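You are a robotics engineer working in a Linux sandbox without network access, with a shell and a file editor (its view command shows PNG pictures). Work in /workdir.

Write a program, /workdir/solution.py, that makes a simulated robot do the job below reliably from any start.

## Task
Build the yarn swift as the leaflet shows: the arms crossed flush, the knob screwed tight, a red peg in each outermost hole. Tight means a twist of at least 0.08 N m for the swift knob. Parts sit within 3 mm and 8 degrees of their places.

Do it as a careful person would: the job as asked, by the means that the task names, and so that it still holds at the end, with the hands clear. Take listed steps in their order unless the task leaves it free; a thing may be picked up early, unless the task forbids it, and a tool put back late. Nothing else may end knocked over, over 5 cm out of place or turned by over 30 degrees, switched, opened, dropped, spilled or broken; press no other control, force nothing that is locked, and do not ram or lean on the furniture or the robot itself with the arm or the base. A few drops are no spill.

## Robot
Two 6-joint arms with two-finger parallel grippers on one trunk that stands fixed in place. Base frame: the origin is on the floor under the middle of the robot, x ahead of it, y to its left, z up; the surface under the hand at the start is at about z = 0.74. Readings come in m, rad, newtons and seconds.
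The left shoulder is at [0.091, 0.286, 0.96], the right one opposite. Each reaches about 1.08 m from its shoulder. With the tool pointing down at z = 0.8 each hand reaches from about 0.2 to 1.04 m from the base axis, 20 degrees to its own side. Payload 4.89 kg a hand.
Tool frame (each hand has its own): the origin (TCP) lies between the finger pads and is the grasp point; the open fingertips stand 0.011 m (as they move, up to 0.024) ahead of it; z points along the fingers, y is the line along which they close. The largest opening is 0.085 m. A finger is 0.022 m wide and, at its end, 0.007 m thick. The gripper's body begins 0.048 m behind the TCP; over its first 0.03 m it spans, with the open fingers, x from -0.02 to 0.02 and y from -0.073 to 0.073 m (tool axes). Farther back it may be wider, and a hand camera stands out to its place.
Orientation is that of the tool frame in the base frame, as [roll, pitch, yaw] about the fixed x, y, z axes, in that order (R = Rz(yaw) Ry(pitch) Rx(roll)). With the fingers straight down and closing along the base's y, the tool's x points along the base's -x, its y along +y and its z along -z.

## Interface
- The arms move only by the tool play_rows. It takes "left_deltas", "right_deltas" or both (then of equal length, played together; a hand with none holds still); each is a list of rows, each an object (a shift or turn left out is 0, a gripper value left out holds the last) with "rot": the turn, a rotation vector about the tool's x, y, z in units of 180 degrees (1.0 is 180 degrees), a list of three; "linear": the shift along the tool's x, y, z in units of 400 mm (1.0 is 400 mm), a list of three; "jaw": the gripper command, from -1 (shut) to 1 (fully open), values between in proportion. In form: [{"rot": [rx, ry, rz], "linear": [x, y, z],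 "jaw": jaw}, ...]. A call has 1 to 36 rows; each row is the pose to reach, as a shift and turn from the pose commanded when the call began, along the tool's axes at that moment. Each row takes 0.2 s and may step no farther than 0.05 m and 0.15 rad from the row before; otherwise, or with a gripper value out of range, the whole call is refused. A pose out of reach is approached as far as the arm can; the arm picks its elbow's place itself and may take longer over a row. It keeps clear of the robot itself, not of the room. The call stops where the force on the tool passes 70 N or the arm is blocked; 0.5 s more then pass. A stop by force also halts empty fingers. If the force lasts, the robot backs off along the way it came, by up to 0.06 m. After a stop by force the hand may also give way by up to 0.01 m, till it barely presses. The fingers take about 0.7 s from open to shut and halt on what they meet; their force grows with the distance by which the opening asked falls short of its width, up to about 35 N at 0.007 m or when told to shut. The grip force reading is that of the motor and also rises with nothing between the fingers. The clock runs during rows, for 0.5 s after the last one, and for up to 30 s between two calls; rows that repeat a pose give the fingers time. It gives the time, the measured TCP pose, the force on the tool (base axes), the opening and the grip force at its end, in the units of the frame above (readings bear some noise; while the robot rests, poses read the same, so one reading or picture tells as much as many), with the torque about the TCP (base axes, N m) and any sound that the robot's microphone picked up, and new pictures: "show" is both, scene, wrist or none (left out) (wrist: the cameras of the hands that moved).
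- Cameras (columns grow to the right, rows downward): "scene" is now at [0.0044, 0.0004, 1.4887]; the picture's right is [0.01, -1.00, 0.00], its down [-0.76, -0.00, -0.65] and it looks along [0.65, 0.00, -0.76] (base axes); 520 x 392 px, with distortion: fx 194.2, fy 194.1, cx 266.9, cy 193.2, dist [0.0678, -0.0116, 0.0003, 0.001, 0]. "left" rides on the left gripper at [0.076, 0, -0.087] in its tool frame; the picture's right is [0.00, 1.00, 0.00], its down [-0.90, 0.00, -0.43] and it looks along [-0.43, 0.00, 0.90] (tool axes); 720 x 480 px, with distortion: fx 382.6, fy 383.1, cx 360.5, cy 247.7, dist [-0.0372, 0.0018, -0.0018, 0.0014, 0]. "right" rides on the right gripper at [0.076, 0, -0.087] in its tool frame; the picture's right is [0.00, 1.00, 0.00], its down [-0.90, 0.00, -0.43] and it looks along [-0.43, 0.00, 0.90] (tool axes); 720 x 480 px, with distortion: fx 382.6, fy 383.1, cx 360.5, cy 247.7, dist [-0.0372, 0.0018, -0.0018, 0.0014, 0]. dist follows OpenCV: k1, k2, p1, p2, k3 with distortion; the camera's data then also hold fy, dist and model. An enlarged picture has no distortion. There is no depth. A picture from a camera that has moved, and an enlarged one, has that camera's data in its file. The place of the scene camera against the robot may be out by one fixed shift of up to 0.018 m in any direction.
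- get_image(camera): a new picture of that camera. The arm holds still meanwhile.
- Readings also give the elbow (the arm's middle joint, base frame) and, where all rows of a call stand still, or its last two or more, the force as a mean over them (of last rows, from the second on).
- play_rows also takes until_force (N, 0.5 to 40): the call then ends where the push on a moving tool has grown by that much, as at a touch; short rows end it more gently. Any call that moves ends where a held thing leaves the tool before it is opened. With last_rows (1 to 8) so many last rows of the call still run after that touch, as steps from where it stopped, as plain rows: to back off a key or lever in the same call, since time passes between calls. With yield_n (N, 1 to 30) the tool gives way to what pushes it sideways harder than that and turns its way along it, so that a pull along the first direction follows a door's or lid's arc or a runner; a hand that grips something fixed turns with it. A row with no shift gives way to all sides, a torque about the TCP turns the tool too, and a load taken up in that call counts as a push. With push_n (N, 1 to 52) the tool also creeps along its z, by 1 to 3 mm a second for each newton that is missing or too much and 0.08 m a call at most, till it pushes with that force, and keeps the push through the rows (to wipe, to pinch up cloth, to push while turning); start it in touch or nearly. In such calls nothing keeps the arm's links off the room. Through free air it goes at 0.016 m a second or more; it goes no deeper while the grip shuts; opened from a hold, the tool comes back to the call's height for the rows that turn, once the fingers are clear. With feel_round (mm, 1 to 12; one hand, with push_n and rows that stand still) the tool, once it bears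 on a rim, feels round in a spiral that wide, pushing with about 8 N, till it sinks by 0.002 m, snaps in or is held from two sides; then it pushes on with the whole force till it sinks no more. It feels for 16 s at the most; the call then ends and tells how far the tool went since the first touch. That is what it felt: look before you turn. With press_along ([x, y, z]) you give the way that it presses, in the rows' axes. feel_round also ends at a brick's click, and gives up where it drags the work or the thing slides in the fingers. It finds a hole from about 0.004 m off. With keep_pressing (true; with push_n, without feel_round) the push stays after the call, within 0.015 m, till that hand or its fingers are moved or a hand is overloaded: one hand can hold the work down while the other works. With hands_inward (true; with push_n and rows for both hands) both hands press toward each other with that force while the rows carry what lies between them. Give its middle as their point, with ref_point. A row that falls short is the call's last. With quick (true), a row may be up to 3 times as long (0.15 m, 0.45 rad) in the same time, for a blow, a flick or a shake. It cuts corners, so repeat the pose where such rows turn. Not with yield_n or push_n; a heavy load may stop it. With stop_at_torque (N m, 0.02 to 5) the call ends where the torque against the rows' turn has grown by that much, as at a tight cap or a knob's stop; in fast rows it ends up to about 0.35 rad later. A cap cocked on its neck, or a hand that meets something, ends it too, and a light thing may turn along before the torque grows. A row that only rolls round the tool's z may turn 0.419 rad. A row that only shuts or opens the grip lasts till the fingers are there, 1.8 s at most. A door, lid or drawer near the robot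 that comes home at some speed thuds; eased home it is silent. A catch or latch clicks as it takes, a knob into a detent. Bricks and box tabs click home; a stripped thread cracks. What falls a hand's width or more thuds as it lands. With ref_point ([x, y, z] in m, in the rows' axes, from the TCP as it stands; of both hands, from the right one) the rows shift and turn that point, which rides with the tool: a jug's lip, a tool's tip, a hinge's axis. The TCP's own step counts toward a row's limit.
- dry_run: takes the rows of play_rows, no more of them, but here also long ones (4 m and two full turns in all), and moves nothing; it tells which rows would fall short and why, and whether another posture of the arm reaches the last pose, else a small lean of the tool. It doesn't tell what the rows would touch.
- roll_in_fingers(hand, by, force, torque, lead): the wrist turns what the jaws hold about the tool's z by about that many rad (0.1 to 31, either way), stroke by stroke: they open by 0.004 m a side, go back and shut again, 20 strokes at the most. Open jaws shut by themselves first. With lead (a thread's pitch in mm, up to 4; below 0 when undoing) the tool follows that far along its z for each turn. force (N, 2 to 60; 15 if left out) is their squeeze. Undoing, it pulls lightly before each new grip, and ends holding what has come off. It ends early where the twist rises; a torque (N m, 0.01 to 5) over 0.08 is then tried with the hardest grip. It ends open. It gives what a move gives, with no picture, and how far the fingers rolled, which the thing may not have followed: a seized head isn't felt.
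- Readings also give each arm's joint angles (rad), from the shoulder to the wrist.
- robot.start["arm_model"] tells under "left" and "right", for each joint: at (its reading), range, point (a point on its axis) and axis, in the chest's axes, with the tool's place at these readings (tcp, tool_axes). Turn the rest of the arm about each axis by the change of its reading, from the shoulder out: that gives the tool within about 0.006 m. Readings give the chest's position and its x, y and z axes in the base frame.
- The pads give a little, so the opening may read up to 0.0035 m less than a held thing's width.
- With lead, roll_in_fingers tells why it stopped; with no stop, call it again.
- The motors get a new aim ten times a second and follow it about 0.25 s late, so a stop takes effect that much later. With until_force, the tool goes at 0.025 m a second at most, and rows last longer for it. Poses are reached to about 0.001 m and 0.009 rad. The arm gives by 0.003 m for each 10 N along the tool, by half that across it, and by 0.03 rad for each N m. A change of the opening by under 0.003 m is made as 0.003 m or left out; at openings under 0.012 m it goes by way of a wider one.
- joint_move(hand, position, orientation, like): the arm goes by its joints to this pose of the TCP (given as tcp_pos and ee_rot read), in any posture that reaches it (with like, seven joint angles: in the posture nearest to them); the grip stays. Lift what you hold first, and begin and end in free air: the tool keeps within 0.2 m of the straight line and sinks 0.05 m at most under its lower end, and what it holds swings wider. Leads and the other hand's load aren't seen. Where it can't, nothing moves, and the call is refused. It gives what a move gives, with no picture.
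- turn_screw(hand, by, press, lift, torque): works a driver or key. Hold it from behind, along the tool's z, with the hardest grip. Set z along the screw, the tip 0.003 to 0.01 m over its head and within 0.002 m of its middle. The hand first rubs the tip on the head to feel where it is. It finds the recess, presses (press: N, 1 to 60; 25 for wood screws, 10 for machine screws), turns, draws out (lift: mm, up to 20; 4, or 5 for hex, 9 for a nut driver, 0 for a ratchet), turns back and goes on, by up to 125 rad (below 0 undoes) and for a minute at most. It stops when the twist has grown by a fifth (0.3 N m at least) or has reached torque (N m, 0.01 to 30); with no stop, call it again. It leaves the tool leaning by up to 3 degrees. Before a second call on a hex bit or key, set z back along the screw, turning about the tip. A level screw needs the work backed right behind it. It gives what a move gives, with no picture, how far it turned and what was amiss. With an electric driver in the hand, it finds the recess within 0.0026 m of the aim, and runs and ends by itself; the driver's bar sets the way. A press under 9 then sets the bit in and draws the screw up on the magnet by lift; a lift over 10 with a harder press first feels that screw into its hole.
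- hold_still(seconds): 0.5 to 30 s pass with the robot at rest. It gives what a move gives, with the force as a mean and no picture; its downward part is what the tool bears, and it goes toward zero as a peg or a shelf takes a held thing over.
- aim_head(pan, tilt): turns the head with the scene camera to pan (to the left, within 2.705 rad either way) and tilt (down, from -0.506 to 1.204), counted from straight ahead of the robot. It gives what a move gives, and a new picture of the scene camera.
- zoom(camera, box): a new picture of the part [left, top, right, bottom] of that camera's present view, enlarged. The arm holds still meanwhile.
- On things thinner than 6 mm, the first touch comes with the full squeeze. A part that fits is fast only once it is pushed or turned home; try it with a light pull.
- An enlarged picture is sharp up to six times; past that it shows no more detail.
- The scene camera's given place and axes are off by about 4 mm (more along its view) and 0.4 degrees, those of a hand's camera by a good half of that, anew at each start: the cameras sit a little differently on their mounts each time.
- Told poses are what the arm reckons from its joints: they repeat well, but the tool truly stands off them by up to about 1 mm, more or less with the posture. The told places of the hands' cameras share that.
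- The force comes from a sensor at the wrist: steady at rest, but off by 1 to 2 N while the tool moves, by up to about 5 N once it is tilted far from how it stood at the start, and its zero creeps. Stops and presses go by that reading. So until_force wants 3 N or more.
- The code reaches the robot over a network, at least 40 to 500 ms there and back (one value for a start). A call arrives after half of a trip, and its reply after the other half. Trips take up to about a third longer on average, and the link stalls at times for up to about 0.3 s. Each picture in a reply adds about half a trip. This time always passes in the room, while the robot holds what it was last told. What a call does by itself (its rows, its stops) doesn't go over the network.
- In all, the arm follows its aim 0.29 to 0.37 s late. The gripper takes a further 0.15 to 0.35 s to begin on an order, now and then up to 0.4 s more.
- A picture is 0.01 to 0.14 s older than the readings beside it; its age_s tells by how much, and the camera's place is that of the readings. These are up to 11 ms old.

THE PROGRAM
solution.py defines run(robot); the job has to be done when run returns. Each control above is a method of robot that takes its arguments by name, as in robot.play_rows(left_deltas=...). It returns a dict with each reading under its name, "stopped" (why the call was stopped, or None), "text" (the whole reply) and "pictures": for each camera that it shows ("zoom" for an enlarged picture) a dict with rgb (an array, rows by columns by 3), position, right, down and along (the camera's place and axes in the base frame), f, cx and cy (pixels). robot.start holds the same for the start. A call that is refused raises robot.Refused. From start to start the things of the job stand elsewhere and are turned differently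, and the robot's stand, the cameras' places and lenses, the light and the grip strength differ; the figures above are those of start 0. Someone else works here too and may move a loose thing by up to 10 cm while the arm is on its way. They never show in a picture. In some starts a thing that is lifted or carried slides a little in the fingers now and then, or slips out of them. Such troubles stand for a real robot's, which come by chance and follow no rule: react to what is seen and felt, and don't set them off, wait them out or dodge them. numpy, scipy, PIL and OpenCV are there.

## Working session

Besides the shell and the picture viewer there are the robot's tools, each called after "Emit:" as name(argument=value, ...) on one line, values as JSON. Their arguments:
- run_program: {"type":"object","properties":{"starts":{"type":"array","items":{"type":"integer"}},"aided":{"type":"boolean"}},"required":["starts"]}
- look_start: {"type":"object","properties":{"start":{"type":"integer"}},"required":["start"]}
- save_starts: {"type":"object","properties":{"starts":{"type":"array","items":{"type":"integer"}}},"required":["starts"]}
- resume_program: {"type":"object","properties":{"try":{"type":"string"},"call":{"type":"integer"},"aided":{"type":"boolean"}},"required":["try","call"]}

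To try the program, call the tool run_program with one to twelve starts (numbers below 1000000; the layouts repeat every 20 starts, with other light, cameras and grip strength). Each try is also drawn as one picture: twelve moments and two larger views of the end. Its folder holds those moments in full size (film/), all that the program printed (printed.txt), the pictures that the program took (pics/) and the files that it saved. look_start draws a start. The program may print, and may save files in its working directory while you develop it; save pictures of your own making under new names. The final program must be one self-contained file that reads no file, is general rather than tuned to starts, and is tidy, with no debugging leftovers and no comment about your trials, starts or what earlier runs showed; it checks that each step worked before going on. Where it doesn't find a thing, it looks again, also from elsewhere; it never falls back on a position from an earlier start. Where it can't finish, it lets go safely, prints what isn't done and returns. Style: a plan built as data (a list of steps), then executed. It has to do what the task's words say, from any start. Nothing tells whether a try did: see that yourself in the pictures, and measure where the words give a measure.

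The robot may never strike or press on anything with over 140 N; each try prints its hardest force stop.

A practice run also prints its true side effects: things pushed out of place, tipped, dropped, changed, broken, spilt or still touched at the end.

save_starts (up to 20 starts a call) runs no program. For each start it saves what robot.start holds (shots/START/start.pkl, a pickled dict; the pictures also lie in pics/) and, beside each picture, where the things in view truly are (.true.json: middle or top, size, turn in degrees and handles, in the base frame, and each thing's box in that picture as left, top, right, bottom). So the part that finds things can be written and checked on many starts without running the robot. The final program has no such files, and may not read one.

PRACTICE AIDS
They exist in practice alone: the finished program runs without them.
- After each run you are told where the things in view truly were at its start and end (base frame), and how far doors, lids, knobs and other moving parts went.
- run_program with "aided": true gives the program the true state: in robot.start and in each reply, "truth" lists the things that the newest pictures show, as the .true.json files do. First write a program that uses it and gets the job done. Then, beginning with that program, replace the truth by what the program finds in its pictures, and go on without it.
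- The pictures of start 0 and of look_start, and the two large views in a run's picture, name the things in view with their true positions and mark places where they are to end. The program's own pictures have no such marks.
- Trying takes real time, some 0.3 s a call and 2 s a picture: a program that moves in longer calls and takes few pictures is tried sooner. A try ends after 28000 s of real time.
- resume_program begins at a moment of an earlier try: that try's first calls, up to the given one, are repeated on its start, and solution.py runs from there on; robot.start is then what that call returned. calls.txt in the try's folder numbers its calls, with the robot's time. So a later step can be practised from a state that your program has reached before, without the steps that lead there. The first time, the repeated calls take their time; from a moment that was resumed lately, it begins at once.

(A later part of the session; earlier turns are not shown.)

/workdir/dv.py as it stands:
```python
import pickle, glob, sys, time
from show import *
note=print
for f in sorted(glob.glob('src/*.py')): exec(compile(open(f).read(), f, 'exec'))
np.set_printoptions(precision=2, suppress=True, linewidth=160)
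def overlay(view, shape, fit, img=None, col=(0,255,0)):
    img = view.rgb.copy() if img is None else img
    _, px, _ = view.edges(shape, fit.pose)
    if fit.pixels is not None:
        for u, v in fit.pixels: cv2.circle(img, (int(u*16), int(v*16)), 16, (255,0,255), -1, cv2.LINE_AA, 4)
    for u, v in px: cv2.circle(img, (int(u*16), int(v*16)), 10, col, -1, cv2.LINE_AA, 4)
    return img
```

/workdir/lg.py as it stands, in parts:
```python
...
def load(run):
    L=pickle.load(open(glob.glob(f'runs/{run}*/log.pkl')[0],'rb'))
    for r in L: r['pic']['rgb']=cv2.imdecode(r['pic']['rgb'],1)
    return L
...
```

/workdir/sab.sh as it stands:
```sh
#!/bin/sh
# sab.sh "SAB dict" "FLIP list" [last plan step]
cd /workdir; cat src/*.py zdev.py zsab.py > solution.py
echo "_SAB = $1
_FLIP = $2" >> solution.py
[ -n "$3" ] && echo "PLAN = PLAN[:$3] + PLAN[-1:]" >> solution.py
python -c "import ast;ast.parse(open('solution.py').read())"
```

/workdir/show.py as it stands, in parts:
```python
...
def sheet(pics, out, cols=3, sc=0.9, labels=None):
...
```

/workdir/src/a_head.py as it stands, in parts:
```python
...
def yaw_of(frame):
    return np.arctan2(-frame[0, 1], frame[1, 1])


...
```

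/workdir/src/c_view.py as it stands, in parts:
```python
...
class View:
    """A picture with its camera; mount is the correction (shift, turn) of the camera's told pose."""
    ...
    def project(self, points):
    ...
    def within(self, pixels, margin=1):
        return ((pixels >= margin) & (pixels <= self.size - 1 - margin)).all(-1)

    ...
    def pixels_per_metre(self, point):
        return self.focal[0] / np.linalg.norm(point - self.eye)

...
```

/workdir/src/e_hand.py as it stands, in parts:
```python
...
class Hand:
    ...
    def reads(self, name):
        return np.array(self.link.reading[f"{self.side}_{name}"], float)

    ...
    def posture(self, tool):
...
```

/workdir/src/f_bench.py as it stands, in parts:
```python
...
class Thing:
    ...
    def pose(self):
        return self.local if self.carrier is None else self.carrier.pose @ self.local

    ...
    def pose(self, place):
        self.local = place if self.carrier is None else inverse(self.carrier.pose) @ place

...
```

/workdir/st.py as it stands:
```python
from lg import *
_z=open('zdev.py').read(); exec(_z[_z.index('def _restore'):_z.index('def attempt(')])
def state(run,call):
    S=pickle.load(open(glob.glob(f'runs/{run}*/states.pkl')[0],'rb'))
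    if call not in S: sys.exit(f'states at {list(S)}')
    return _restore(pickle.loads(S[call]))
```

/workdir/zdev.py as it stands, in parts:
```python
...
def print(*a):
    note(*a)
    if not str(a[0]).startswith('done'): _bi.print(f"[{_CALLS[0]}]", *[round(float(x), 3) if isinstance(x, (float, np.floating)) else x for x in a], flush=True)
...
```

Emit:
run_program(starts=[165,166,169,172,173,174,177,178], aided=true)

```text
start 165: the program ran to its end; ended at 969 s after 338 calls; force stops 0; side effects: none; picture: runs/044_start165/film.png
truly, at the start (base frame, m): 
truly, at the end (base frame, m): swift foot middle [0.505, 0.012, 0.797], turned 6.0 degrees; swift arm middle [0.506, 0.011, 0.822], turned 127.0 degrees; swift arm middle [0.506, 0.012, 0.822], turned -143.0 degrees; red swift peg middle [0.547, 0.354, 0.799], turned -71.0 degrees; red swift peg middle [0.563, 0.306, 0.799], turned -71.0 degrees; red swift peg middle [0.579, 0.259, 0.799], turned -71.0 degrees; red swift peg middle [0.595, 0.212, 0.799], turned -71.0 degrees; brass collar middle [0.506, 0.011, 0.836], turned -1.0 degrees; swift knob middle [0.505, 0.012, 0.86], turned -118.0 degrees
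[89]    SABOTAGE lower arm 0.56 -0.1 0.04 [0.448 0.041 0.915]
[92] put on the arm with its notch up: the lower arm slipped out of the fingers
[101]    located lower arm 0.668 [0.411 0.02  0.754] [-0.954 -0.301 -0.   ]
[125]    located lower arm 0.852 [0.379 0.132 0.74 ] [ 0. -0.  1.]
[161]    SABOTAGE upper arm 0.76 0.05 -0.05 [ 0.466 -0.032  0.911]
[164] cross it with the arm with its notch down: the upper arm slipped out of the fingers
[177]    located upper arm 0.796 [ 0.314 -0.006  0.756] [ 0.  0. -1.]
[209]    located upper arm 0.843 [ 0.359 -0.132  0.74 ] [-0. -0.  1.]
[278]    SABOTAGE short roll
[281] screw the knob tight: the knob does not sit in its place
[290]    located knob 0.601 [0.506 0.012 0.848] [0. 0. 1.]
[299]    STOP roll_in_fingers it has come off its thread and is still held
[338] t 969.1 cpu 65.275

start 166: the program ran to its end; ended at 1215 s after 376 calls; force stops 0; side effects: none; picture: runs/044_start166/film.png
truly, at the start (base frame, m): 
truly, at the end (base frame, m): swift foot middle [0.567, 0.099, 0.797], turned 61.0 degrees; swift arm middle [0.568, 0.1, 0.822], turned -92.0 degrees; swift arm middle [0.568, 0.1, 0.822], turned -2.0 degrees; red swift peg middle [0.723, 0.375, 0.799], turned -118.0 degrees; red swift peg middle [0.7, 0.331, 0.799], turned -118.0 degrees; red swift peg middle [0.676, 0.287, 0.799], turned -118.0 degrees; red swift peg middle [0.653, 0.243, 0.799], turned -118.0 degrees; brass collar middle [0.568, 0.099, 0.836], turned 141.0 degrees; swift knob middle [0.567, 0.099, 0.86], turned 171.0 degrees
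[86]    SABOTAGE lower arm 0.66 -0.03 0.13 [0.522 0.177 0.92 ]
[89] put on the arm with its notch up: the lower arm slipped out of the fingers
[97]    located lower arm 0.872 [0.514 0.157 0.777] [ 0.092 -0.078 -0.993]
[130]    located lower arm 0.778 [ 0.49  -0.258  0.756] [-0. -0. -1.]
[165]    located lower arm 0.776 [0.436 0.335 0.74 ] [ 0. -0.  1.]
[199]    SABOTAGE upper arm 0.86 0.08 -0.1 [0.521 0.077 0.912]
[202] cross it with the arm with its notch down: the upper arm slipped out of the fingers
[211]    located upper arm 0.889 [0.494 0.039 0.82 ] [ 0.173  0.329 -0.929]
[244]    located upper arm 0.781 [ 0.479 -0.257  0.74 ] [-0. -0.  1.]
[281] put on the collar: the collar is not between the fingers
[321]    SABOTAGE short roll
[324] screw the knob tight: the knob does not sit in its place
[333]    located knob 0.806 [0.566 0.1   0.848] [ 0. -0.  1.]
[342]    STOP roll_in_fingers it has come off its thread and is still held
[376] t 1214.9 cpu 63.584

start 169: the program ran to its end; ended at 957 s after 314 calls; force stops 0; side effects: none; picture: runs/044_start169/film.png
truly, at the start (base frame, m): 
truly, at the end (base frame, m): swift foot middle [0.536, 0.008, 0.797], turned -16.0 degrees; swift arm middle [0.537, 0.008, 0.822], turned 0.0 degrees; swift arm middle [0.537, 0.008, 0.822], turned 90.0 degrees; red swift peg middle [0.626, 0.299, 0.799], turned -94.0 degrees; red swift peg middle [0.622, 0.249, 0.799], turned -94.0 degrees; red swift peg middle [0.618, 0.199, 0.799], turned -94.0 degrees; red swift peg middle [0.614, 0.149, 0.799], turned -94.0 degrees; brass collar middle [0.537, 0.008, 0.836], turned 43.0 degrees; swift knob middle [0.536, 0.008, 0.86], turned 114.0 degrees
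[88]    SABOTAGE lower arm 0.8 0.07 0.06 [0.515 0.036 0.915]
[91] put on the arm with its notch up: the lower arm slipped out of the fingers
[100]    located lower arm 0.876 [0.534 0.118 0.74 ] [0. 0. 1.]
[124]    located lower arm 0.818 [0.41  0.188 0.74 ] [ 0. -0.  1.]
[158]    SABOTAGE upper arm 0.62 -0.08 -0.14 [ 0.474 -0.114  0.913]
[161] cross it with the arm with its notch down: the upper arm slipped out of the fingers
[171]    located upper arm 0.727 [ 0.484 -0.128  0.754] [ 0.179 -0.984 -0.   ]
[191]    located upper arm 0.773 [ 0.459 -0.293  0.74 ] [-0. -0.  1.]
[256]    SABOTAGE short roll
[259] screw the knob tight: the knob does not sit in its place
[268]    located knob 0.685 [0.536 0.008 0.848] [ 0. -0.  1.]
[276]    STOP roll_in_fingers it has come off its thread and is still held
[314] t 957.2 cpu 62.863

start 172: the program ran to its end; ended at 867 s after 281 calls; force stops 0; side effects: none; picture: runs/044_start172/film.png
truly, at the start (base frame, m): 
truly, at the end (base frame, m): swift foot middle [0.602, 0.005, 0.797], turned 86.0 degrees; white glide washer middle [0.601, 0.005, 0.812], turned -90.0 degrees; swift arm middle [0.602, 0.005, 0.822], turned 53.0 degrees; swift arm middle [0.603, 0.005, 0.822], turned 143.0 degrees; red swift peg middle [0.789, 0.309, 0.799], turned -86.0 degrees; red swift peg middle [0.793, 0.259, 0.799], turned -86.0 degrees; red swift peg middle [0.797, 0.209, 0.799], turned -86.0 degrees; red swift peg middle [0.8, 0.159, 0.799], turned -86.0 degrees; brass collar middle [0.602, 0.005, 0.836], turned 16.0 degrees; swift knob middle [0.602, 0.005, 0.86], turned 30.0 degrees
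[69]    SABOTAGE lower arm 0.54 -0.08 0.06 [0.553 0.179 0.916]
[72] put on the arm with its notch up: the lower arm slipped out of the fingers
[80]    located lower arm 0.771 [0.529 0.22  0.756] [ 0. -0. -1.]
[94]    SLID lower arm 0.904 [ 0.437 -0.167  5.314] [-0.     0.06  -0.002]
[112]    located lower arm 0.82 [ 0.399 -0.006  0.74 ] [-0. -0.  1.]
[127]    SLID lower arm 0.838 [-1.947  0.783  4.352] [ 0.001 -0.08  -0.001]
[151]    SABOTAGE upper arm 0.77 -0.11 -0.04 [ 0.61  -0.026  0.914]
[154] cross it with the arm with its notch down: the upper arm slipped out of the fingers
[164]    located upper arm 0.927 [ 0.604 -0.017  0.823] [ 0.38  -0.215  0.9  ]
[223]    SABOTAGE short roll
[227] screw the knob tight: the knob does not sit in its place
[238]    located knob 0.896 [0.602 0.005 0.847] [-0. -0.  1.]
[247]    STOP roll_in_fingers it has come off its thread and is still held
[281] t 867.3 cpu 49.056

start 173: the program ran to its end; ended at 915 s after 305 calls; force stops 0; side effects: none; picture: runs/044_start173/film.png
truly, at the start (base frame, m): 
truly, at the end (base frame, m): swift foot middle [0.55, 0.129, 0.797], turned 32.0 degrees; white glide washer middle [0.55, 0.13, 0.812], turned -52.0 degrees; swift arm middle [0.55, 0.129, 0.822], turned 6.0 degrees; swift arm middle [0.55, 0.129, 0.822], turned 96.0 degrees; red swift peg middle [0.709, 0.375, 0.799], turned -110.0 degrees; red swift peg middle [0.692, 0.328, 0.799], turned -110.0 degrees; red swift peg middle [0.675, 0.281, 0.799], turned -110.0 degrees; red swift peg middle [0.657, 0.235, 0.799], turned -110.0 degrees; brass collar middle [0.55, 0.129, 0.836], turned -10.0 degrees; swift knob middle [0.55, 0.129, 0.86], turned 125.0 degrees
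[91]    SABOTAGE lower arm 0.44 -0.11 -0.15 [0.443 0.223 0.914]
[94] put on the arm with its notch up: the lower arm slipped out of the fingers
[103]    located lower arm 0.911 [0.448 0.22  0.805] [-0.262  0.222  0.939]
[138]    SABOTAGE upper arm 0.55 0.04 0.03 [ 0.465 -0.087  0.912]
[141] cross it with the arm with its notch down: the upper arm slipped out of the fingers
[152]    located upper arm 0.776 [ 0.459 -0.048  0.756] [ 0. -0. -1.]
[183]    located upper arm 0.791 [ 0.361 -0.197  0.74 ] [-0.  0.  1.]
[249]    SABOTAGE short roll
[252] screw the knob tight: the knob does not sit in its place
[260]    located knob 0.649 [0.557 0.117 0.851] [-0.318  0.492  0.811]
[266]    STOP roll_in_fingers it has come off its thread and is still held
[305] t 914.8 cpu 46.998

start 174: the program ran to its end; ended at 993 s after 346 calls; force stops 0; side effects: none; picture: runs/044_start174/film.png
truly, at the start (base frame, m): 
truly, at the end (base frame, m): swift foot middle [0.416, 0.098, 0.797], turned -89.0 degrees; swift arm middle [0.417, 0.098, 0.822], turned -1.0 degrees; swift arm middle [0.416, 0.098, 0.822], turned 89.0 degrees; red swift peg middle [0.77, 0.344, 0.799], turned -111.0 degrees; red swift peg middle [0.752, 0.297, 0.799], turned -111.0 degrees; red swift peg middle [0.734, 0.25, 0.799], turned -111.0 degrees; red swift peg middle [0.716, 0.203, 0.799], turned -111.0 degrees; brass collar middle [0.417, 0.098, 0.836], turned -51.0 degrees; swift knob middle [0.416, 0.098, 0.86], turned 43.0 degrees
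[86]    SABOTAGE lower arm 0.68 0.09 0.03 [0.44  0.118 0.915]
[89] put on the arm with its notch up: the lower arm slipped out of the fingers
[97]    located lower arm 0.844 [0.41  0.205 0.754] [ 0.067 -0.998 -0.   ]
[119]    located lower arm 0.761 [0.516 0.292 0.74 ] [0. 0. 1.]
[162]    SABOTAGE upper arm 0.9 0.01 0.03 [0.388 0.08  0.911]
[165] cross it with the arm with its notch down: the upper arm slipped out of the fingers
[174]    located upper arm 0.944 [0.389 0.086 0.823] [ 0.01  -0.437  0.899]
[213]    STOP play_rows stopped in row 5 (left hand): the held thing left the tool; the commanded pose is now the measured one
[214] put on the collar: the collar slipped out of the fingers
[224]    located collar 0.604 [0.657 0.004 0.74 ] [0. 0. 1.]
[237]    STOP play_rows stopped in row 7 (left hand): the held thing left the tool; the commanded pose is now the measured one
[238] put on the collar: the collar slipped out of the fingers
[246]    located collar 0.901 [0.656 0.006 0.74 ] [-0.  0.  1.]
[287]    SABOTAGE short roll
[290] screw the knob tight: the knob does not sit in its place
[299]    located knob 0.632 [0.417 0.099 0.848] [ 0. -0.  1.]
[309]    STOP roll_in_fingers it has come off its thread and is still held
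[314]    SLID knob 0.946 [-1.196  0.326  4.245] [-0.008 -0.012 -0.   ]
[346] t 992.6 cpu 58.831

start 177: the program ran to its end; ended at 993 s after 327 calls; force stops 0; side effects: none; picture: runs/044_start177/film.png
truly, at the start (base frame, m): 
truly, at the end (base frame, m): swift foot middle [0.624, 0.041, 0.797], turned 124.0 degrees; swift arm middle [0.625, 0.04, 0.822], turned 16.0 degrees; swift arm middle [0.625, 0.04, 0.822], turned 106.0 degrees; red swift peg middle [0.623, 0.359, 0.799], turned -72.0 degrees; red swift peg middle [0.638, 0.311, 0.799], turned -72.0 degrees; red swift peg middle [0.653, 0.263, 0.799], turned -72.0 degrees; red swift peg middle [0.669, 0.216, 0.799], turned -72.0 degrees; brass collar middle [0.625, 0.04, 0.836], turned 64.0 degrees; swift knob middle [0.624, 0.041, 0.86], turned 113.0 degrees
[20] calibrate the left camera: the left camera's pictures of the foot disagree
[97]    SABOTAGE lower arm 0.86 0.12 0.0 [0.605 0.073 0.913]
[100] put on the arm with its notch up: the lower arm slipped out of the fingers
[108]    located lower arm 0.847 [0.586 0.132 0.756] [ 0. -0. -1.]
[144]    located lower arm 0.84 [0.399 0.157 0.74 ] [0. 0. 1.]
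[183]    SABOTAGE upper arm 0.69 -0.06 0.14 [ 0.593 -0.034  0.921]
[186] cross it with the arm with its notch down: the upper arm slipped out of the fingers
[196]    located upper arm 0.865 [ 0.525 -0.099  0.74 ] [-0. -0.  1.]
[263]    SABOTAGE short roll
[266] screw the knob tight: the knob does not sit in its place
[277]    located knob 0.931 [0.625 0.04  0.848] [ 0. -0.  1.]
[286]    STOP roll_in_fingers it has come off its thread and is still held
[291]    SLID knob 0.922 [-1.643  0.482  1.788] [-0.014 -0.012 -0.   ]
[327] t 993.1 cpu 49.689

start 178: the program ran to its end; ended at 939 s after 286 calls; force stops 0; side effects: none; picture: runs/044_start178/film.png
truly, at the start (base frame, m): 
truly, at the end (base frame, m): swift foot middle [0.593, 0.009, 0.797], turned -30.0 degrees; white glide washer middle [0.593, 0.008, 0.812], turned -71.0 degrees; swift arm middle [0.593, 0.01, 0.822], turned 144.0 degrees; swift arm middle [0.593, 0.009, 0.822], turned 54.0 degrees; red swift peg middle [0.587, 0.358, 0.799], turned -62.0 degrees; red swift peg middle [0.611, 0.313, 0.799], turned -62.0 degrees; red swift peg middle [0.634, 0.269, 0.799], turned -62.0 degrees; red swift peg middle [0.657, 0.225, 0.799], turned -62.0 degrees; brass collar middle [0.593, 0.009, 0.836], turned 135.0 degrees; swift knob middle [0.593, 0.009, 0.86], turned 57.0 degrees
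[71]    SABOTAGE lower arm 0.81 -0.08 0.13 [0.586 0.047 0.921]
[74] put on the arm with its notch up: the lower arm slipped out of the fingers
[82]    located lower arm 0.706 [0.635 0.102 0.754] [-0.714 -0.7   -0.   ]
[105]    located lower arm 0.789 [0.397 0.182 0.74 ] [-0. -0.  1.]
[143]    SABOTAGE upper arm 0.73 -0.06 0.14 [ 0.543 -0.037  0.922]
[146] cross it with the arm with its notch down: the upper arm slipped out of the fingers
[156]    located upper arm 0.855 [ 0.549 -0.064  0.801] [-0.166 -0.346  0.923]
[218]    SABOTAGE short roll
[222] screw the knob tight: the knob does not sit in its place
[234]    located knob 0.916 [0.594 0.01  0.848] [ 0. -0.  1.]
[243]    STOP roll_in_fingers it has come off its thread and is still held
[286] t 938.9 cpu 55.467
```

```bash
cd /workdir; ./sab.sh "{n:((0.3,1.0),(0,0.15),(-0.15,0.15)) for n in ['washer','collar','knob','first peg','third peg']}" "[]" && echo "ATTEMPTS = 6" >> solution.py
```

```text
(no output)
```

Emit:
run_program(starts=[185,186,189,192,193,194,197,198], aided=true)

```text
start 185: the program ran to its end; ended at 1005 s after 374 calls; force stops 0; side effects: none; picture: runs/045_start185/film.png
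truly, at the start (base frame, m): 
truly, at the end (base frame, m): swift foot middle [0.476, 0.039, 0.797], turned 7.0 degrees; swift arm middle [0.475, 0.04, 0.822], turned -96.0 degrees; swift arm middle [0.476, 0.04, 0.822], turned 174.0 degrees; red swift peg middle [0.547, 0.354, 0.799], turned -71.0 degrees; red swift peg middle [0.563, 0.307, 0.799], turned -71.0 degrees; red swift peg middle [0.579, 0.259, 0.799], turned -71.0 degrees; red swift peg middle [0.353, 0.263, 0.748], turned -86.0 degrees; brass collar middle [0.476, 0.039, 0.836], turned 103.0 degrees; swift knob middle [0.476, 0.039, 0.86], turned -62.0 degrees
.536 -0.05   0.74 ] [0. 0. 1.]
[187] put on the collar: the collar lay too near the swift's arms
[196]    located collar 0.866 [ 0.536 -0.051  0.74 ] [0. 0. 1.]
[219] put on the collar: the collar does not sit in its place
[231]    located collar 0.881 [0.476 0.04  0.83 ] [-0. -0.  1.]
[247]    SABOTAGE knob 0.91 0.12 0.13 [0.486 0.036 0.916]
[250] screw the knob tight: the knob slipped out of the fingers
[263]    located knob 0.66 [ 0.672 -0.146  0.749] [-0.24   0.886  0.397]
[283]    located knob 0.87 [ 0.474 -0.271  0.74 ] [-0.  0.  1.]
[339]    SABOTAGE first peg 0.86 0.15 0.11 [0.5   0.205 0.931]
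[342] set the first peg: the first peg slipped out of the fingers
[355]    located first peg 0.828 [0.324 0.223 0.749] [ 0.583  0.812 -0.026]
[357]    STOP play_rows stopped in row 20 (left hand): the arm was blocked (forearm on something outside); the commanded pose is now the measured one
[357] set the first peg: the left hand fell short of its goal (stopped in row 20 (left hand): the arm was blocked (forearm on something outside); the commanded pose is now the measured one)
[361]    STOP play_rows stopped in row 4 (left hand): the arm was blocked (forearm on something outside); the commanded pose is now the measured one
[361] set the first peg: the left hand fell short of its goal (stopped in row 4 (left hand): the arm was blocked (forearm on something outside); the commanded pose is now the measured one)
[364]    STOP play_rows stopped in row 4 (left hand): the arm was blocked; the commanded pose is now the measured one
[364] set the first peg: the left hand fell short of its goal (stopped in row 4 (left hand): the arm was blocked; the commanded pose is now the measured one)
[367]    STOP play_rows stopped in row 4 (left hand): the arm was blocked (forearm on something outside); the commanded pose is now the measured one
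[367] set the first peg: the left hand fell short of its goal (stopped in row 4 (left hand): the arm was blocked (forearm on something outside); the commanded pose is now the measured one)
[370]    STOP play_rows stopped in row 4 (left hand): the arm was blocked (forearm on something outside); the commanded pose is now the measured one
[370] set the first peg: the left hand fell short of its goal (stopped in row 4 (left hand): the arm was blocked (forearm on something outside); the commanded pose is now the measured one)
[374] not done: set the first peg; set the second peg; set the third peg; set the fourth peg
[374] t 1005.0 cpu 60.169

start 186: the program ran to its end; ended at 1081 s after 367 calls; force stops 0; side effects: none; picture: runs/045_start186/film.png
truly, at the start (base frame, m): 
truly, at the end (base frame, m): swift foot middle [0.564, 0.025, 0.797], turned 57.0 degrees; swift arm middle [0.565, 0.025, 0.822], turned 111.0 degrees; swift arm middle [0.565, 0.026, 0.822], turned 20.0 degrees; red swift peg middle [0.723, 0.375, 0.799], turned -118.0 degrees; red swift peg middle [0.7, 0.331, 0.799], turned -118.0 degrees; red swift peg middle [0.676, 0.287, 0.799], turned -118.0 degrees; red swift peg middle [0.508, 0.236, 0.748], turned -131.0 degrees; brass collar middle [0.565, 0.025, 0.836], turned 40.0 degrees; swift knob middle [0.564, 0.025, 0.86], turned 159.0 degrees
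[68]    SABOTAGE washer 0.82 0.13 0.02 [ 0.592 -0.012  0.894]
[71] put the washer on the spindle: the washer slipped out of the fingers
[81]    located washer 0.873 [ 0.592 -0.014  0.764] [ 0.064 -0.072  0.995]
[99] put the washer on the spindle: the washer did not slide home
[147]    SLID upper arm 0.874 [ 0.163 -0.498  2.796] [-0.001  0.032 -0.001]
[170]    SABOTAGE collar 0.39 -0.02 0.03 [0.426 0.018 0.884]
[173] put on the collar: the collar slipped out of the fingers
[181]    located collar 0.911 [0.399 0.01  0.74 ] [0. 0. 1.]
[216]    SABOTAGE knob 0.99 -0.01 0.15 [0.583 0.02  0.911]
[219] screw the knob tight: the knob slipped out of the fingers
[232]    located knob 0.644 [ 0.789 -0.061  0.755] [-0.971 -0.228  0.077]
[252]    located knob 0.752 [ 0.481 -0.166  0.749] [ 0.001 -0.931  0.364]
[274]    located knob 0.963 [ 0.47  -0.194  0.74 ] [ 0. -0.  1.]
[337]    SABOTAGE first peg 0.61 0.07 -0.06 [0.545 0.199 0.925]
[340] set the first peg: the first peg slipped out of the fingers
[350]    located first peg 0.734 [0.547 0.204 0.748] [-0.767  0.641 -0.016]
[355] set the first peg: the left hand fell short of its goal (out of reach)
[358] set the first peg: the left hand fell short of its goal (out of reach)
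[360] set the first peg: the left hand fell short of its goal (out of reach)
[362] set the first peg: the left hand fell short of its goal (out of reach)
[364] set the first peg: the left hand fell short of its goal (out of reach)
[367] not done: set the first peg; set the second peg; set the third peg; set the fourth peg
[367] t 1080.8 cpu 53.965

start 189: the program ran to its end; ended at 580 s after 285 calls; force stops 0; side effects: none; picture: runs/045_start189/film.png
truly, at the start (base frame, m): 
truly, at the end (base frame, m): swift foot middle [0.565, 0.011, 0.797], turned -16.0 degrees; swift arm middle [0.566, 0.011, 0.822], turned -142.0 degrees; swift arm middle [0.566, 0.011, 0.822], turned -52.0 degrees; red swift peg middle [0.626, 0.299, 0.799], turned -94.0 degrees; red swift peg middle [0.622, 0.249, 0.799], turned -94.0 degrees; red swift peg middle [0.618, 0.199, 0.799], turned -94.0 degrees; red swift peg middle [0.614, 0.149, 0.799], turned -94.0 degrees; brass collar middle [0.565, 0.011, 0.836], turned 112.0 degrees; swift knob middle [0.981, -0.218, 0.757], turned -136.0 degrees
[62]    SABOTAGE washer 0.41 0.07 -0.09 [ 0.6   -0.176  0.886]
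[65] put the washer on the spindle: the washer slipped out of the fingers
[75]    located washer 0.68 [ 0.583 -0.178  0.74 ] [-0.  0.  1.]
[164]    SABOTAGE collar 0.85 -0.04 0.12 [0.575 0.009 0.9  ]
[167] put on the collar: the collar slipped out of the fingers
[176]    located collar 0.658 [ 0.667 -0.024  0.74 ] [ 0. -0.  1.]
[214]    SABOTAGE knob 0.62 0.02 0.1 [ 0.621 -0.163  0.904]
[217] screw the knob tight: the knob slipped out of the fingers
[231]    located knob 0.511 [ 0.992 -0.23   0.756] [-0.714  0.699  0.036]
[231] screw the knob tight: the knob lies where no hand can grip it
[244]    located knob 0.617 [ 0.993 -0.23   0.756] [-0.705  0.708  0.029]
[244] screw the knob tight: the knob lies where no hand can grip it
[257]    located knob 0.629 [ 0.993 -0.23   0.756] [-0.71   0.703  0.037]
[257] screw the knob tight: the knob lies where no hand can grip it
[270]    located knob 0.644 [ 0.992 -0.231  0.76 ] [-0.66   0.742 -0.117]
[270] screw the knob tight: the knob lies where no hand can grip it
[283]    located knob 0.627 [ 0.992 -0.231  0.759] [-0.658  0.747 -0.093]
[283] screw the knob tight: the knob lies where no hand can grip it
[285] not done: screw the knob tight; set the first peg; set the second peg; set the third peg; set the fourth peg
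[285] t 579.7 cpu 63.257

start 192: the program ran to its end; ended at 2784 s after 942 calls; force stops 0; side effects: none; picture: runs/045_start192/film.png
truly, at the start (base frame, m): 
truly, at the end (base frame, m): swift foot middle [0.602, 0.004, 0.797], turned 85.0 degrees; swift arm middle [0.602, 0.005, 0.822], turned -127.0 degrees; swift arm middle [0.603, 0.005, 0.822], turned 142.0 degrees; red swift peg middle [0.789, 0.309, 0.799], turned -86.0 degrees; red swift peg middle [0.793, 0.259, 0.799], turned -86.0 degrees; red swift peg middle [0.797, 0.209, 0.799], turned -86.0 degrees; red swift peg middle [0.863, 0.047, 0.748], turned 149.0 degrees; brass collar middle [0.602, 0.004, 0.836], turned -123.0 degrees; swift knob middle [0.602, 0.004, 0.86], turned -57.0 degrees
[45]    SABOTAGE washer 0.87 0.02 -0.01 [ 0.631 -0.019  0.891]
[48] put the washer on the spindle: the washer slipped out of the fingers
[58]    located washer 0.639 [ 0.66  -0.007  0.763] [ 0. -0.  1.]
[69] put the washer on the spindle: the washer is not between the fingers
[80]    located washer 0.687 [ 0.666 -0.016  0.763] [ 0. -0.  1.]
[89] put the washer on the spindle: the washer is not between the fingers
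[100]    located washer 0.713 [ 0.676 -0.034  0.752] [ 0.567 -0.32   0.759]
[112]    SLID washer 0.935 [-1.652 -0.158  2.564] [ 0.114  0.202 -0.002]
[194]    SABOTAGE collar 0.98 -0.13 0.08 [0.615 0.002 0.903]
[197] put on the collar: the collar slipped out of the fingers
[210]    located collar 0.851 [ 0.82  -0.069  0.753] [-0.728 -0.686  0.003]
[235]    located collar 0.759 [0.553 0.205 0.753] [-0.013 -0.999  0.034]
[259]    located collar 0.802 [0.566 0.198 0.753] [ 0.016 -1.     0.014]
[280]    located collar 0.791 [0.561 0.252 0.753] [ 0.013 -1.     0.005]
[303]    located collar 0.802 [0.567 0.198 0.753] [ 0.008 -1.     0.008]
[311] put on the collar: the collar cannot be got the right way up
[325]    located collar 0.797 [0.567 0.199 0.753] [ 0.005 -1.     0.01 ]
[348]    located collar 0.784 [0.553 0.251 0.753] [ 0.002 -1.     0.028]
[375]    located collar 0.581 [ 0.413 -0.021  0.746] [-0.51  -0.22   0.831]
[386]    SLID collar 0.401 [-2.906 -0.371 10.199] [ 0.001 -0.002  0.   ]
[386] put on the collar: the collar sits askew in the fingers
[405]    located collar 0.649 [0.556 0.201 0.74 ] [-0.  0.  1.]
[439]    SABOTAGE knob 0.82 -0.12 0.14 [0.626 0.006 0.915]
[442] screw the knob tight: the knob slipped out of the fingers
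[453]    located knob 0.793 [0.825 0.1   0.774] [-0.  0. -1.]
[476]    located knob 0.608 [ 0.605 -0.291  0.757] [-0.003  1.    -0.007]
[501]    located knob 0.772 [ 0.591 -0.235  0.74 ] [-0.  0.  1.]
[560]    SABOTAGE first peg 0.35 -0.15 -0.02 [0.714 0.075 0.958]
[563] set the first peg: the first peg slipped out of the fingers
[639] set the first peg: the first peg is nowhere to be seen
[715] set the first peg: the first peg is nowhere to be seen
[789] set the first peg: the first peg is nowhere to be seen
[866] set the first peg: the first peg is nowhere to be seen
[941] set the first peg: the first peg is nowhere to be seen
[942] not done: set the first peg; set the second peg; set the third peg; set the fourth peg
[942] t 2783.9 cpu 212.543

start 193: the program ran to its end; ended at 868 s after 344 calls; force stops 0; side effects: none; picture: runs/045_start193/film.png
truly, at the start (base frame, m): 
truly, at the end (base frame, m): swift foot middle [0.549, 0.131, 0.797], turned 30.0 degrees; swift arm middle [0.55, 0.13, 0.822], turned 6.0 degrees; swift arm middle [0.55, 0.131, 0.822], turned 97.0 degrees; red swift peg middle [0.71, 0.375, 0.799], turned -110.0 degrees; red swift peg middle [0.692, 0.328, 0.799], turned -110.0 degrees; red swift peg middle [0.675, 0.281, 0.799], turned -110.0 degrees; red swift peg middle [0.547, 0.357, 0.748], turned -99.0 degrees; brass collar middle [0.549, 0.13, 0.836], turned -45.0 degrees; swift knob middle [0.549, 0.131, 0.86], turned -102.0 degrees
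[61]    STOP play_rows stopped in row 4 (right hand): the held thing left the tool; the commanded pose is now the measured one
[62] put the washer on the spindle: the washer slipped out of the fingers
[72]    located washer 0.905 [ 0.59  -0.272  0.753] [0. 0. 1.]
[136]    SLID upper arm 0.84 [-0.921 -0.243  4.717] [-0.     0.072  0.004]
[165]    SABOTAGE collar 0.31 -0.13 0.15 [0.493 0.065 0.893]
[168] put on the collar: the collar slipped out of the fingers
[179]    located collar 0.911 [0.401 0.008 0.74 ] [-0. -0.  1.]
[212]    SABOTAGE knob 0.67 -0.01 0.07 [0.534 0.054 0.903]
[215] screw the knob tight: the knob slipped out of the fingers
[226]    located knob 0.727 [0.377 0.062 0.749] [-0.741 -0.579  0.341]
[250]    located knob 0.907 [ 0.395 -0.03   0.74 ] [-0. -0.  1.]
[315]    SABOTAGE first peg 0.45 0.08 -0.08 [0.539 0.178 0.926]
[318] set the first peg: the first peg slipped out of the fingers
[328]    located first peg 0.836 [0.599 0.35  0.749] [-0.989  0.146 -0.021]
[330] set the first peg: the left hand fell short of its goal (out of reach)
[333] set the first peg: the left hand fell short of its goal (out of reach)
[336] set the first peg: the left hand fell short of its goal (out of reach)
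[339] set the first peg: the left hand fell short of its goal (out of reach)
[342] set the first peg: the left hand fell short of its goal (out of reach)
[344] not done: set the first peg; set the second peg; set the third peg; set the fourth peg
[344] t 868.3 cpu 47.887

start 194: the program ran to its end; ended at 2295 s after 774 calls; force stops 0; side effects: none; picture: runs/045_start194/film.png
truly, at the start (base frame, m): 
truly, at the end (base frame, m): swift foot middle [0.67, 0.07, 0.797], turned -88.0 degrees; swift arm middle [0.67, 0.07, 0.822], turned -151.0 degrees; swift arm middle [0.67, 0.07, 0.822], turned -60.0 degrees; red swift peg middle [0.77, 0.344, 0.799], turned -111.0 degrees; red swift peg middle [0.653, 0.576, 0.748], turned -54.0 degrees; red swift peg middle [0.818, 0.153, 0.865], turned 134.0 degrees; red swift peg middle [0.522, -0.013, 0.865], turned -37.0 degrees; brass collar middle [0.67, 0.07, 0.836], turned 41.0 degrees; swift knob middle [0.67, 0.07, 0.86], turned 163.0 degrees
[60]    SABOTAGE washer 0.54 -0.12 0.01 [ 0.706 -0.061  0.888]
[63] put the washer on the spindle: the washer slipped out of the fingers
[73]    located washer 0.806 [ 0.707 -0.061  0.74 ] [0. 0. 1.]
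[132]    STOP play_rows stopped in row 4 (right hand): the held thing left the tool; the commanded pose is now the measured one
[133] cross it with the arm with its notch down: the upper arm slipped out of the fingers
[144]    located upper arm 0.803 [ 0.574 -0.357  0.74 ] [-0. -0.  1.]
[179]    SABOTAGE collar 0.9 -0.14 -0.09 [0.679 0.057 0.903]
[182] put on the collar: the collar slipped out of the fingers
[193]    located collar 0.86 [0.684 0.059 0.83 ] [0. 0. 1.]
[224]    SABOTAGE knob 0.33 -0.14 0.08 [ 0.692 -0.214  0.902]
[227] screw the knob tight: the knob slipped out of the fingers
[237]    located knob 0.834 [ 0.569 -0.187  0.749] [ 0.784 -0.485  0.387]
[260]    located knob 0.939 [ 0.551 -0.154  0.74 ] [-0.  0.  1.]
[321]    SABOTAGE first peg 0.82 0.1 0.06 [0.538 0.01  0.927]
[324] set the first peg: the first peg slipped out of the fingers
[334]    located first peg 0.883 [ 0.671 -0.044  0.749] [-1.    -0.016 -0.024]
[357]    located first peg 0.894 [ 0.56  -0.144  0.749] [-0.001 -1.    -0.021]
[415]    SABOTAGE third peg 0.97 0.06 -0.11 [0.599 0.224 0.928]
[418] set the third peg: the third peg slipped out of the fingers
[489] set the third peg: the third peg is nowhere to be seen
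[560] set the third peg: the third peg is nowhere to be seen
[631] set the third peg: the third peg is nowhere to be seen
[702] set the third peg: the third peg is nowhere to be seen
[773] set the third peg: the third peg is nowhere to be seen
[774] not done: set the third peg; set the fourth peg
[774] t 2294.6 cpu 183.359

start 197: the program ran to its end; ended at 1607 s after 541 calls; force stops 0; side effects: none; picture: runs/045_start197/film.png
truly, at the start (base frame, m): 
truly, at the end (base frame, m): swift foot middle [0.626, 0.04, 0.797], turned 126.0 degrees; swift arm middle [0.626, 0.04, 0.822], turned 22.0 degrees; swift arm middle [0.626, 0.041, 0.822], turned -67.0 degrees; red swift peg middle [0.623, 0.359, 0.799], turned -72.0 degrees; red swift peg middle [0.638, 0.311, 0.799], turned -72.0 degrees; red swift peg middle [0.653, 0.263, 0.799], turned -72.0 degrees; red swift peg middle [0.669, 0.216, 0.799], turned -72.0 degrees; swift knob middle [0.785, -0.235, 0.757], turned -138.0 degrees
[65]    SABOTAGE washer 0.53 -0.0 -0.01 [ 0.665 -0.086  0.884]
[68] put the washer on the spindle: the washer slipped out of the fingers
[78]    located washer 0.867 [ 0.678 -0.144  0.74 ] [ 0. -0.  1.]
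[164]    SABOTAGE collar 0.77 0.02 0.1 [0.618 0.015 0.897]
[167] put on the collar: the collar slipped out of the fingers
[241] put on the collar: the collar is nowhere to be seen
[314] put on the collar: the collar is nowhere to be seen
[388] put on the collar: the collar is nowhere to be seen
[467] put on the collar: the collar is nowhere to be seen
[540] put on the collar: the collar is nowhere to be seen
[541] not done: put on the collar; screw the knob tight; set the first peg; set the second peg; set the third peg; set the fourth peg
[541] t 1606.8 cpu 79.018

start 198: the program ran to its end; ended at 1264 s after 532 calls; force stops 0; side effects: none; picture: runs/045_start198/film.png
truly, at the start (base frame, m): 
truly, at the end (base frame, m): swift foot middle [0.533, 0.028, 0.797], turned -27.0 degrees; swift arm middle [0.533, 0.028, 0.822], turned 173.0 degrees; swift arm middle [0.533, 0.028, 0.822], turned 83.0 degrees; red swift peg middle [0.555, 0.197, 0.865], turned -35.0 degrees; red swift peg middle [0.513, -0.14, 0.865], turned -61.0 degrees; red swift peg middle [0.702, 0.009, 0.865], turned -126.0 degrees; red swift peg middle [0.364, 0.048, 0.865], turned -154.0 degrees; brass collar middle [0.533, 0.028, 0.836], turned -49.0 degrees; swift knob middle [0.533, 0.028, 0.86], turned -129.0 degrees
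[20] calibrate the left camera: the left camera's pictures of the foot disagree
[55]    SABOTAGE washer 0.33 -0.02 -0.13 [ 0.634 -0.175  0.884]
[58] put the washer on the spindle: the washer slipped out of the fingers
[68]    located washer 0.899 [ 0.637 -0.173  0.74 ] [-0.002  0.085  0.996]
[157]    SABOTAGE collar 0.68 -0.06 -0.02 [0.561 0.004 0.895]
[160] put on the collar: the collar slipped out of the fingers
[169]    located collar 0.876 [ 0.596 -0.089  0.74 ] [ 0. -0.  1.]
[208]    SABOTAGE knob 0.79 0.01 -0.08 [0.522 0.013 0.908]
[211] screw the knob tight: the knob slipped out of the fingers
[224]    located knob 0.64 [ 0.412 -0.176  0.756] [0.621 0.782 0.051]
[247]    located knob 0.743 [ 0.361 -0.149  0.749] [-0.01   0.924  0.383]
[261] screw the knob tight: the left hand fell short of its goal (out of reach)
[271]    located knob 0.947 [ 0.366 -0.112  0.74 ] [-0.  0.  1.]
[333]    SABOTAGE first peg 0.54 0.1 -0.06 [0.491 0.123 0.928]
[336] set the first peg: the first peg slipped out of the fingers
[344]    located first peg 0.642 [0.545 0.151 0.75 ] [-0.198  0.98  -0.033]
[366]    located first peg 0.875 [0.398 0.185 0.749] [-0.003  1.    -0.021]
[427]    SABOTAGE third peg 0.75 0.11 -0.11 [ 0.528 -0.073  0.96 ]
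[430] set the third peg: the third peg slipped out of the fingers
[441]    located third peg 0.958 [ 0.579 -0.067  0.838] [-0.895  0.446 -0.017]
[463]    located third peg 0.629 [0.398 0.173 0.748] [ 0.018  1.    -0.018]
[486]    located third peg 0.708 [0.398 0.18  0.749] [ 0.014  1.    -0.019]
[532] t 1263.8 cpu 79.01
```

```bash
cd /workdir
for p in 185:356:357 186:351:355 193:329:330 198:260:261; do IFS=: read r a b <<<$p; echo == $r; grep "grasp\|put down" runs/045_start$r/notes.txt | awk -F'[][]' -v b=$b '$2<=b' | tail -1 | cut -c1-130; awk -v a=$a -v b=$b '$1>=a && $1<=b' runs/045_start$r/trace.txt | cut -d'F' -f1 | tail -3; done; python - <<'EOF'
from st import *
for r,c in (('185',357),('186',355),('193',330),('189',231),('192',563),('194',418),('197',167)):
    j=state('045_start'+r,c); b=j.bench
    print(r,'near',b.near,'far',b.far,'leaflet',b['leaflet'].pose[:2,3],round(np.degrees(yaw_of(b['leaflet'].pose))))
    if r in('185','186','193'):
        h=j.hands['left']; p=h.posture(h.pose); print('  joints',h.reads('joint angles'),'elbow',h.reads('elbow'),'twist',round(p.twist,2),'spare',round(p.spare,2),'wrist',p.joints.round(2).tolist())
print(j.link.robot.start['arm_model']['left']['range'])
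EOF
sed -n '/^355 \|^355\./p;/^330 /p' runs/045_start186/calls.txt | cut -c1-300
```

```text
== 185
[357]    grasp first peg left True 5.109 [-0.423 -0.589 -0.689] 1.047
356 967.6 play l [0.3889, 0.2914, 0.9221] [-3.128, -0.433, 2.667] 
357 973.1 play l [0.3904, 0.3008, 0.8818] [3.136, -0.801, -2.213] 
== 186
[355]    grasp first peg left True 4.465 [ 0.551 -0.461 -0.696] 1.047
353 1048.2 play l [0.472, 0.2746, 0.9005] [3.122, -0.616, -1.719] 
354 1053.2 play l [0.4588, 0.2775, 0.8809] [3.138, -0.792, -0.714] 
355 1054.5 play l [0.4589, 0.2775, 0.8809] [3.138, -0.792, -0.714] 
== 193
[330]    grasp first peg left False 107.882 [ 0.584 -0.086 -0.807] 3.5
329 848.5 play l [0.4614, 0.3696, 0.8798] [-3.14, 0.632, 2.991] 
330 849.5 play l [0.4614, 0.3696, 0.8798] [-3.14, 0.632, 2.991] 
== 198
[255]    put down knob [ 0.36  -0.12   0.772] [ 0.409  0.709 -0.575] [ 0.006 -0.004  1.   ]
260 532.0 play l [0.3608, -0.1201, 0.7724] [3.138, -0.956, 1.049] 
261 533.3 play l [0.3456, -0.1462, 0.7935] [3.136, -0.956, 1.049] 
185 near [ 0.19 -0.71] far [0.98 0.58] leaflet [ 0.71 -0.04] 95
  joints [-0.36  0.12  0.    2.2   1.6   1.18  0.42] elbow [0.11 0.43 1.38] twist 0.42 spare 0.27 wrist [[0.38, 0.53, 1.12], [0.42, 0.41, 1.12], [0.5, 0.44, 1.05]]
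186 near [ 0.2 -0.7] far [0.99 0.68] leaflet [0.82 0.01] 88
  joints [-0.41  0.06  0.    2.77  3.25  0.87  2.17] elbow [0.09 0.42 1.38] twist 2.17 spare 0.09 wrist [[0.19, 0.47, 1.01], [0.25, 0.35, 1.01], [0.33, 0.39, 1.05]]
193 near [ 0.19 -0.7 ] far [0.99 0.58] leaflet [0.8  0.04] 90
  joints [-0.43 -0.03  0.    2.77  3.3   1.24 -0.48] elbow [0.05 0.41 1.39] twist -0.48 spare 0.08 wrist [[0.19, 0.47, 1.02], [0.24, 0.36, 1.02], [0.32, 0.39, 1.08]]
189 near [ 0.19 -0.71] far [0.98 0.58] leaflet [0.77 0.08] 84
192 near [ 0.28 -0.7 ] far [1.06 0.57] leaflet [ 0.87 -0.04] 86
194 near [ 0.29 -0.7 ] far [1.09 0.58] leaflet [0.89 0.02] 86
197 near [ 0.29 -0.7 ] far [1.08 0.58] leaflet [0.9  0.04] 92
[[-2.96706, 2.96706], [-1.65806, 1.95477], [0.0, 0.0], [0.03491, 2.86234], [-1.15192, 4.76475], [-2.96706, 2.96706], [-3.05433, 3.05433]]
330 985.4 s play_rows
355 1054.5 s play_rows
```

```bash
cd /workdir && for p in 192:563:600 194:418:450 197:167:200; do IFS=: read r a b <<<$p; grep "sight" runs/045_start$r/notes.txt | awk -F'[][]' -v a=$a -v b=$b '$2>=a && $2<=b' | cut -c1-60 | tr '\n' ' '; echo; done; grep "grasp collar\|put down collar" runs/045_start192/notes.txt | head -6 | cut -c1-130; python - <<'EOF'
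from lg import *
S=[]
for r,c,p in (('192',563,(0.863,0.047,0.748)),('194',418,(0.653,0.576,0.748)),('197',167,(0.92,0.03,0.748)),('189',217,(0.981,-0.218,0.757))):
    L=[x for x in load('045_start'+r) if c<x['call']<c+80]
    best=[]
    for x in L:
        v=View(x['pic']); px=v.project(np.array(p))
        if v.within(px,25) and v.eye[0]<p[0]-0.05: best.append((v.pixels_per_metre(np.array(p)),x['call'],px,x))
    s,call,px,x=max(best,key=lambda b:b[0]); h=int(min(s*(0.28 if r=='197' else 0.12),230))
    im=np.clip(x['pic']['rgb']*1.4,0,255).astype('u1'); im=cv2.copyMakeBorder(im,300,300,400,400,cv2.BORDER_CONSTANT)
    u,w=int(px[0])+400,int(px[1])+300
    S.append((cv2.resize(im[w-h:w+h,u-h*3//2:u+h*3//2],(540,360)),f'{r} {call}'))
sheet([s[0] for s in S],'pics/a.png',cols=2,sc=1,labels=[s[1] for s in S])
EOF
```

```text
[571]    sight 0.3 [0.715 0.079] 0.006 [573]    sight 0.3 [0.856 0.07 ] 0.135 [576]    sight 0.3 [0.859 0.079] 0.138 [584]    sight 0.3 [0.854 0.037] 0.013 [586]    sight 0.3 [0.857 0.043] 0.015 [592]    sight 0.3 [0.86  0.043] 0.018 [596]    sight 0.3 [ 0.536 -0.212] 0.193 [598]    sight 0.3 [ 0.482 -0.224] 0.15 
[424]    sight 0.3 [0.617 0.213] 0.017 [426]    sight 0.3 [0.68 0.36] 0.154 [429]    sight 0.33 [0.65  0.549] 0.327 [437]    sight 0.299 [0.632 0.56 ] 0.009 [441]    sight 0.285 [0.623 0.56 ] 0.018 [443]    sight 0.309 [0.632 0.56 ] 0.009 [446]    sight 0.3 [ 0.539 -0.211] 0.196 [448]    sight 0.3 [ 0.482 -0.22 ] 0.153 
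[172]    sight 0.3 [0.617 0.015] 0.001 [174]    sight 0.3 [ 0.617 -0.147] 0.162 [177]    sight 0.461 [ 0.485 -0.015] 0.137 [185]    sight 0.3 [0.872 0.232] 0.009 [187]    sight 0.411 [0.737 0.028] 0.24 [190]    sight 0.414 [0.458 0.031] 0.279 [193]    sight 0.3 [ 0.509 -0.494] 0.181 [195]    sight 0.3 [ 0.467 -0.212] 0.153 [198]    sight 0.3 [ 0.476 -0.485] 0.155 [200]    sight 0.3 [ 0.485 -0.015] 0.086 
[182]    grasp collar right True 0.0 [ 0.  0. -1.] 0.0
[210]    grasp collar right False inf [ 0.176 -0.19  -0.966] 3.545
[221]    put down collar [0.56  0.2   0.772] [ 0.     0.005 -1.   ] [ 0.005 -1.     0.   ]
[235]    grasp collar left False inf [-0.244  0.264 -0.933] 1.765
[245]    put down collar [0.56  0.2   0.773] [-0.    -0.293 -0.956] [-0.003  1.     0.   ]
[259]    grasp collar left False inf [-0.252  0.276 -0.928] 1.765
```

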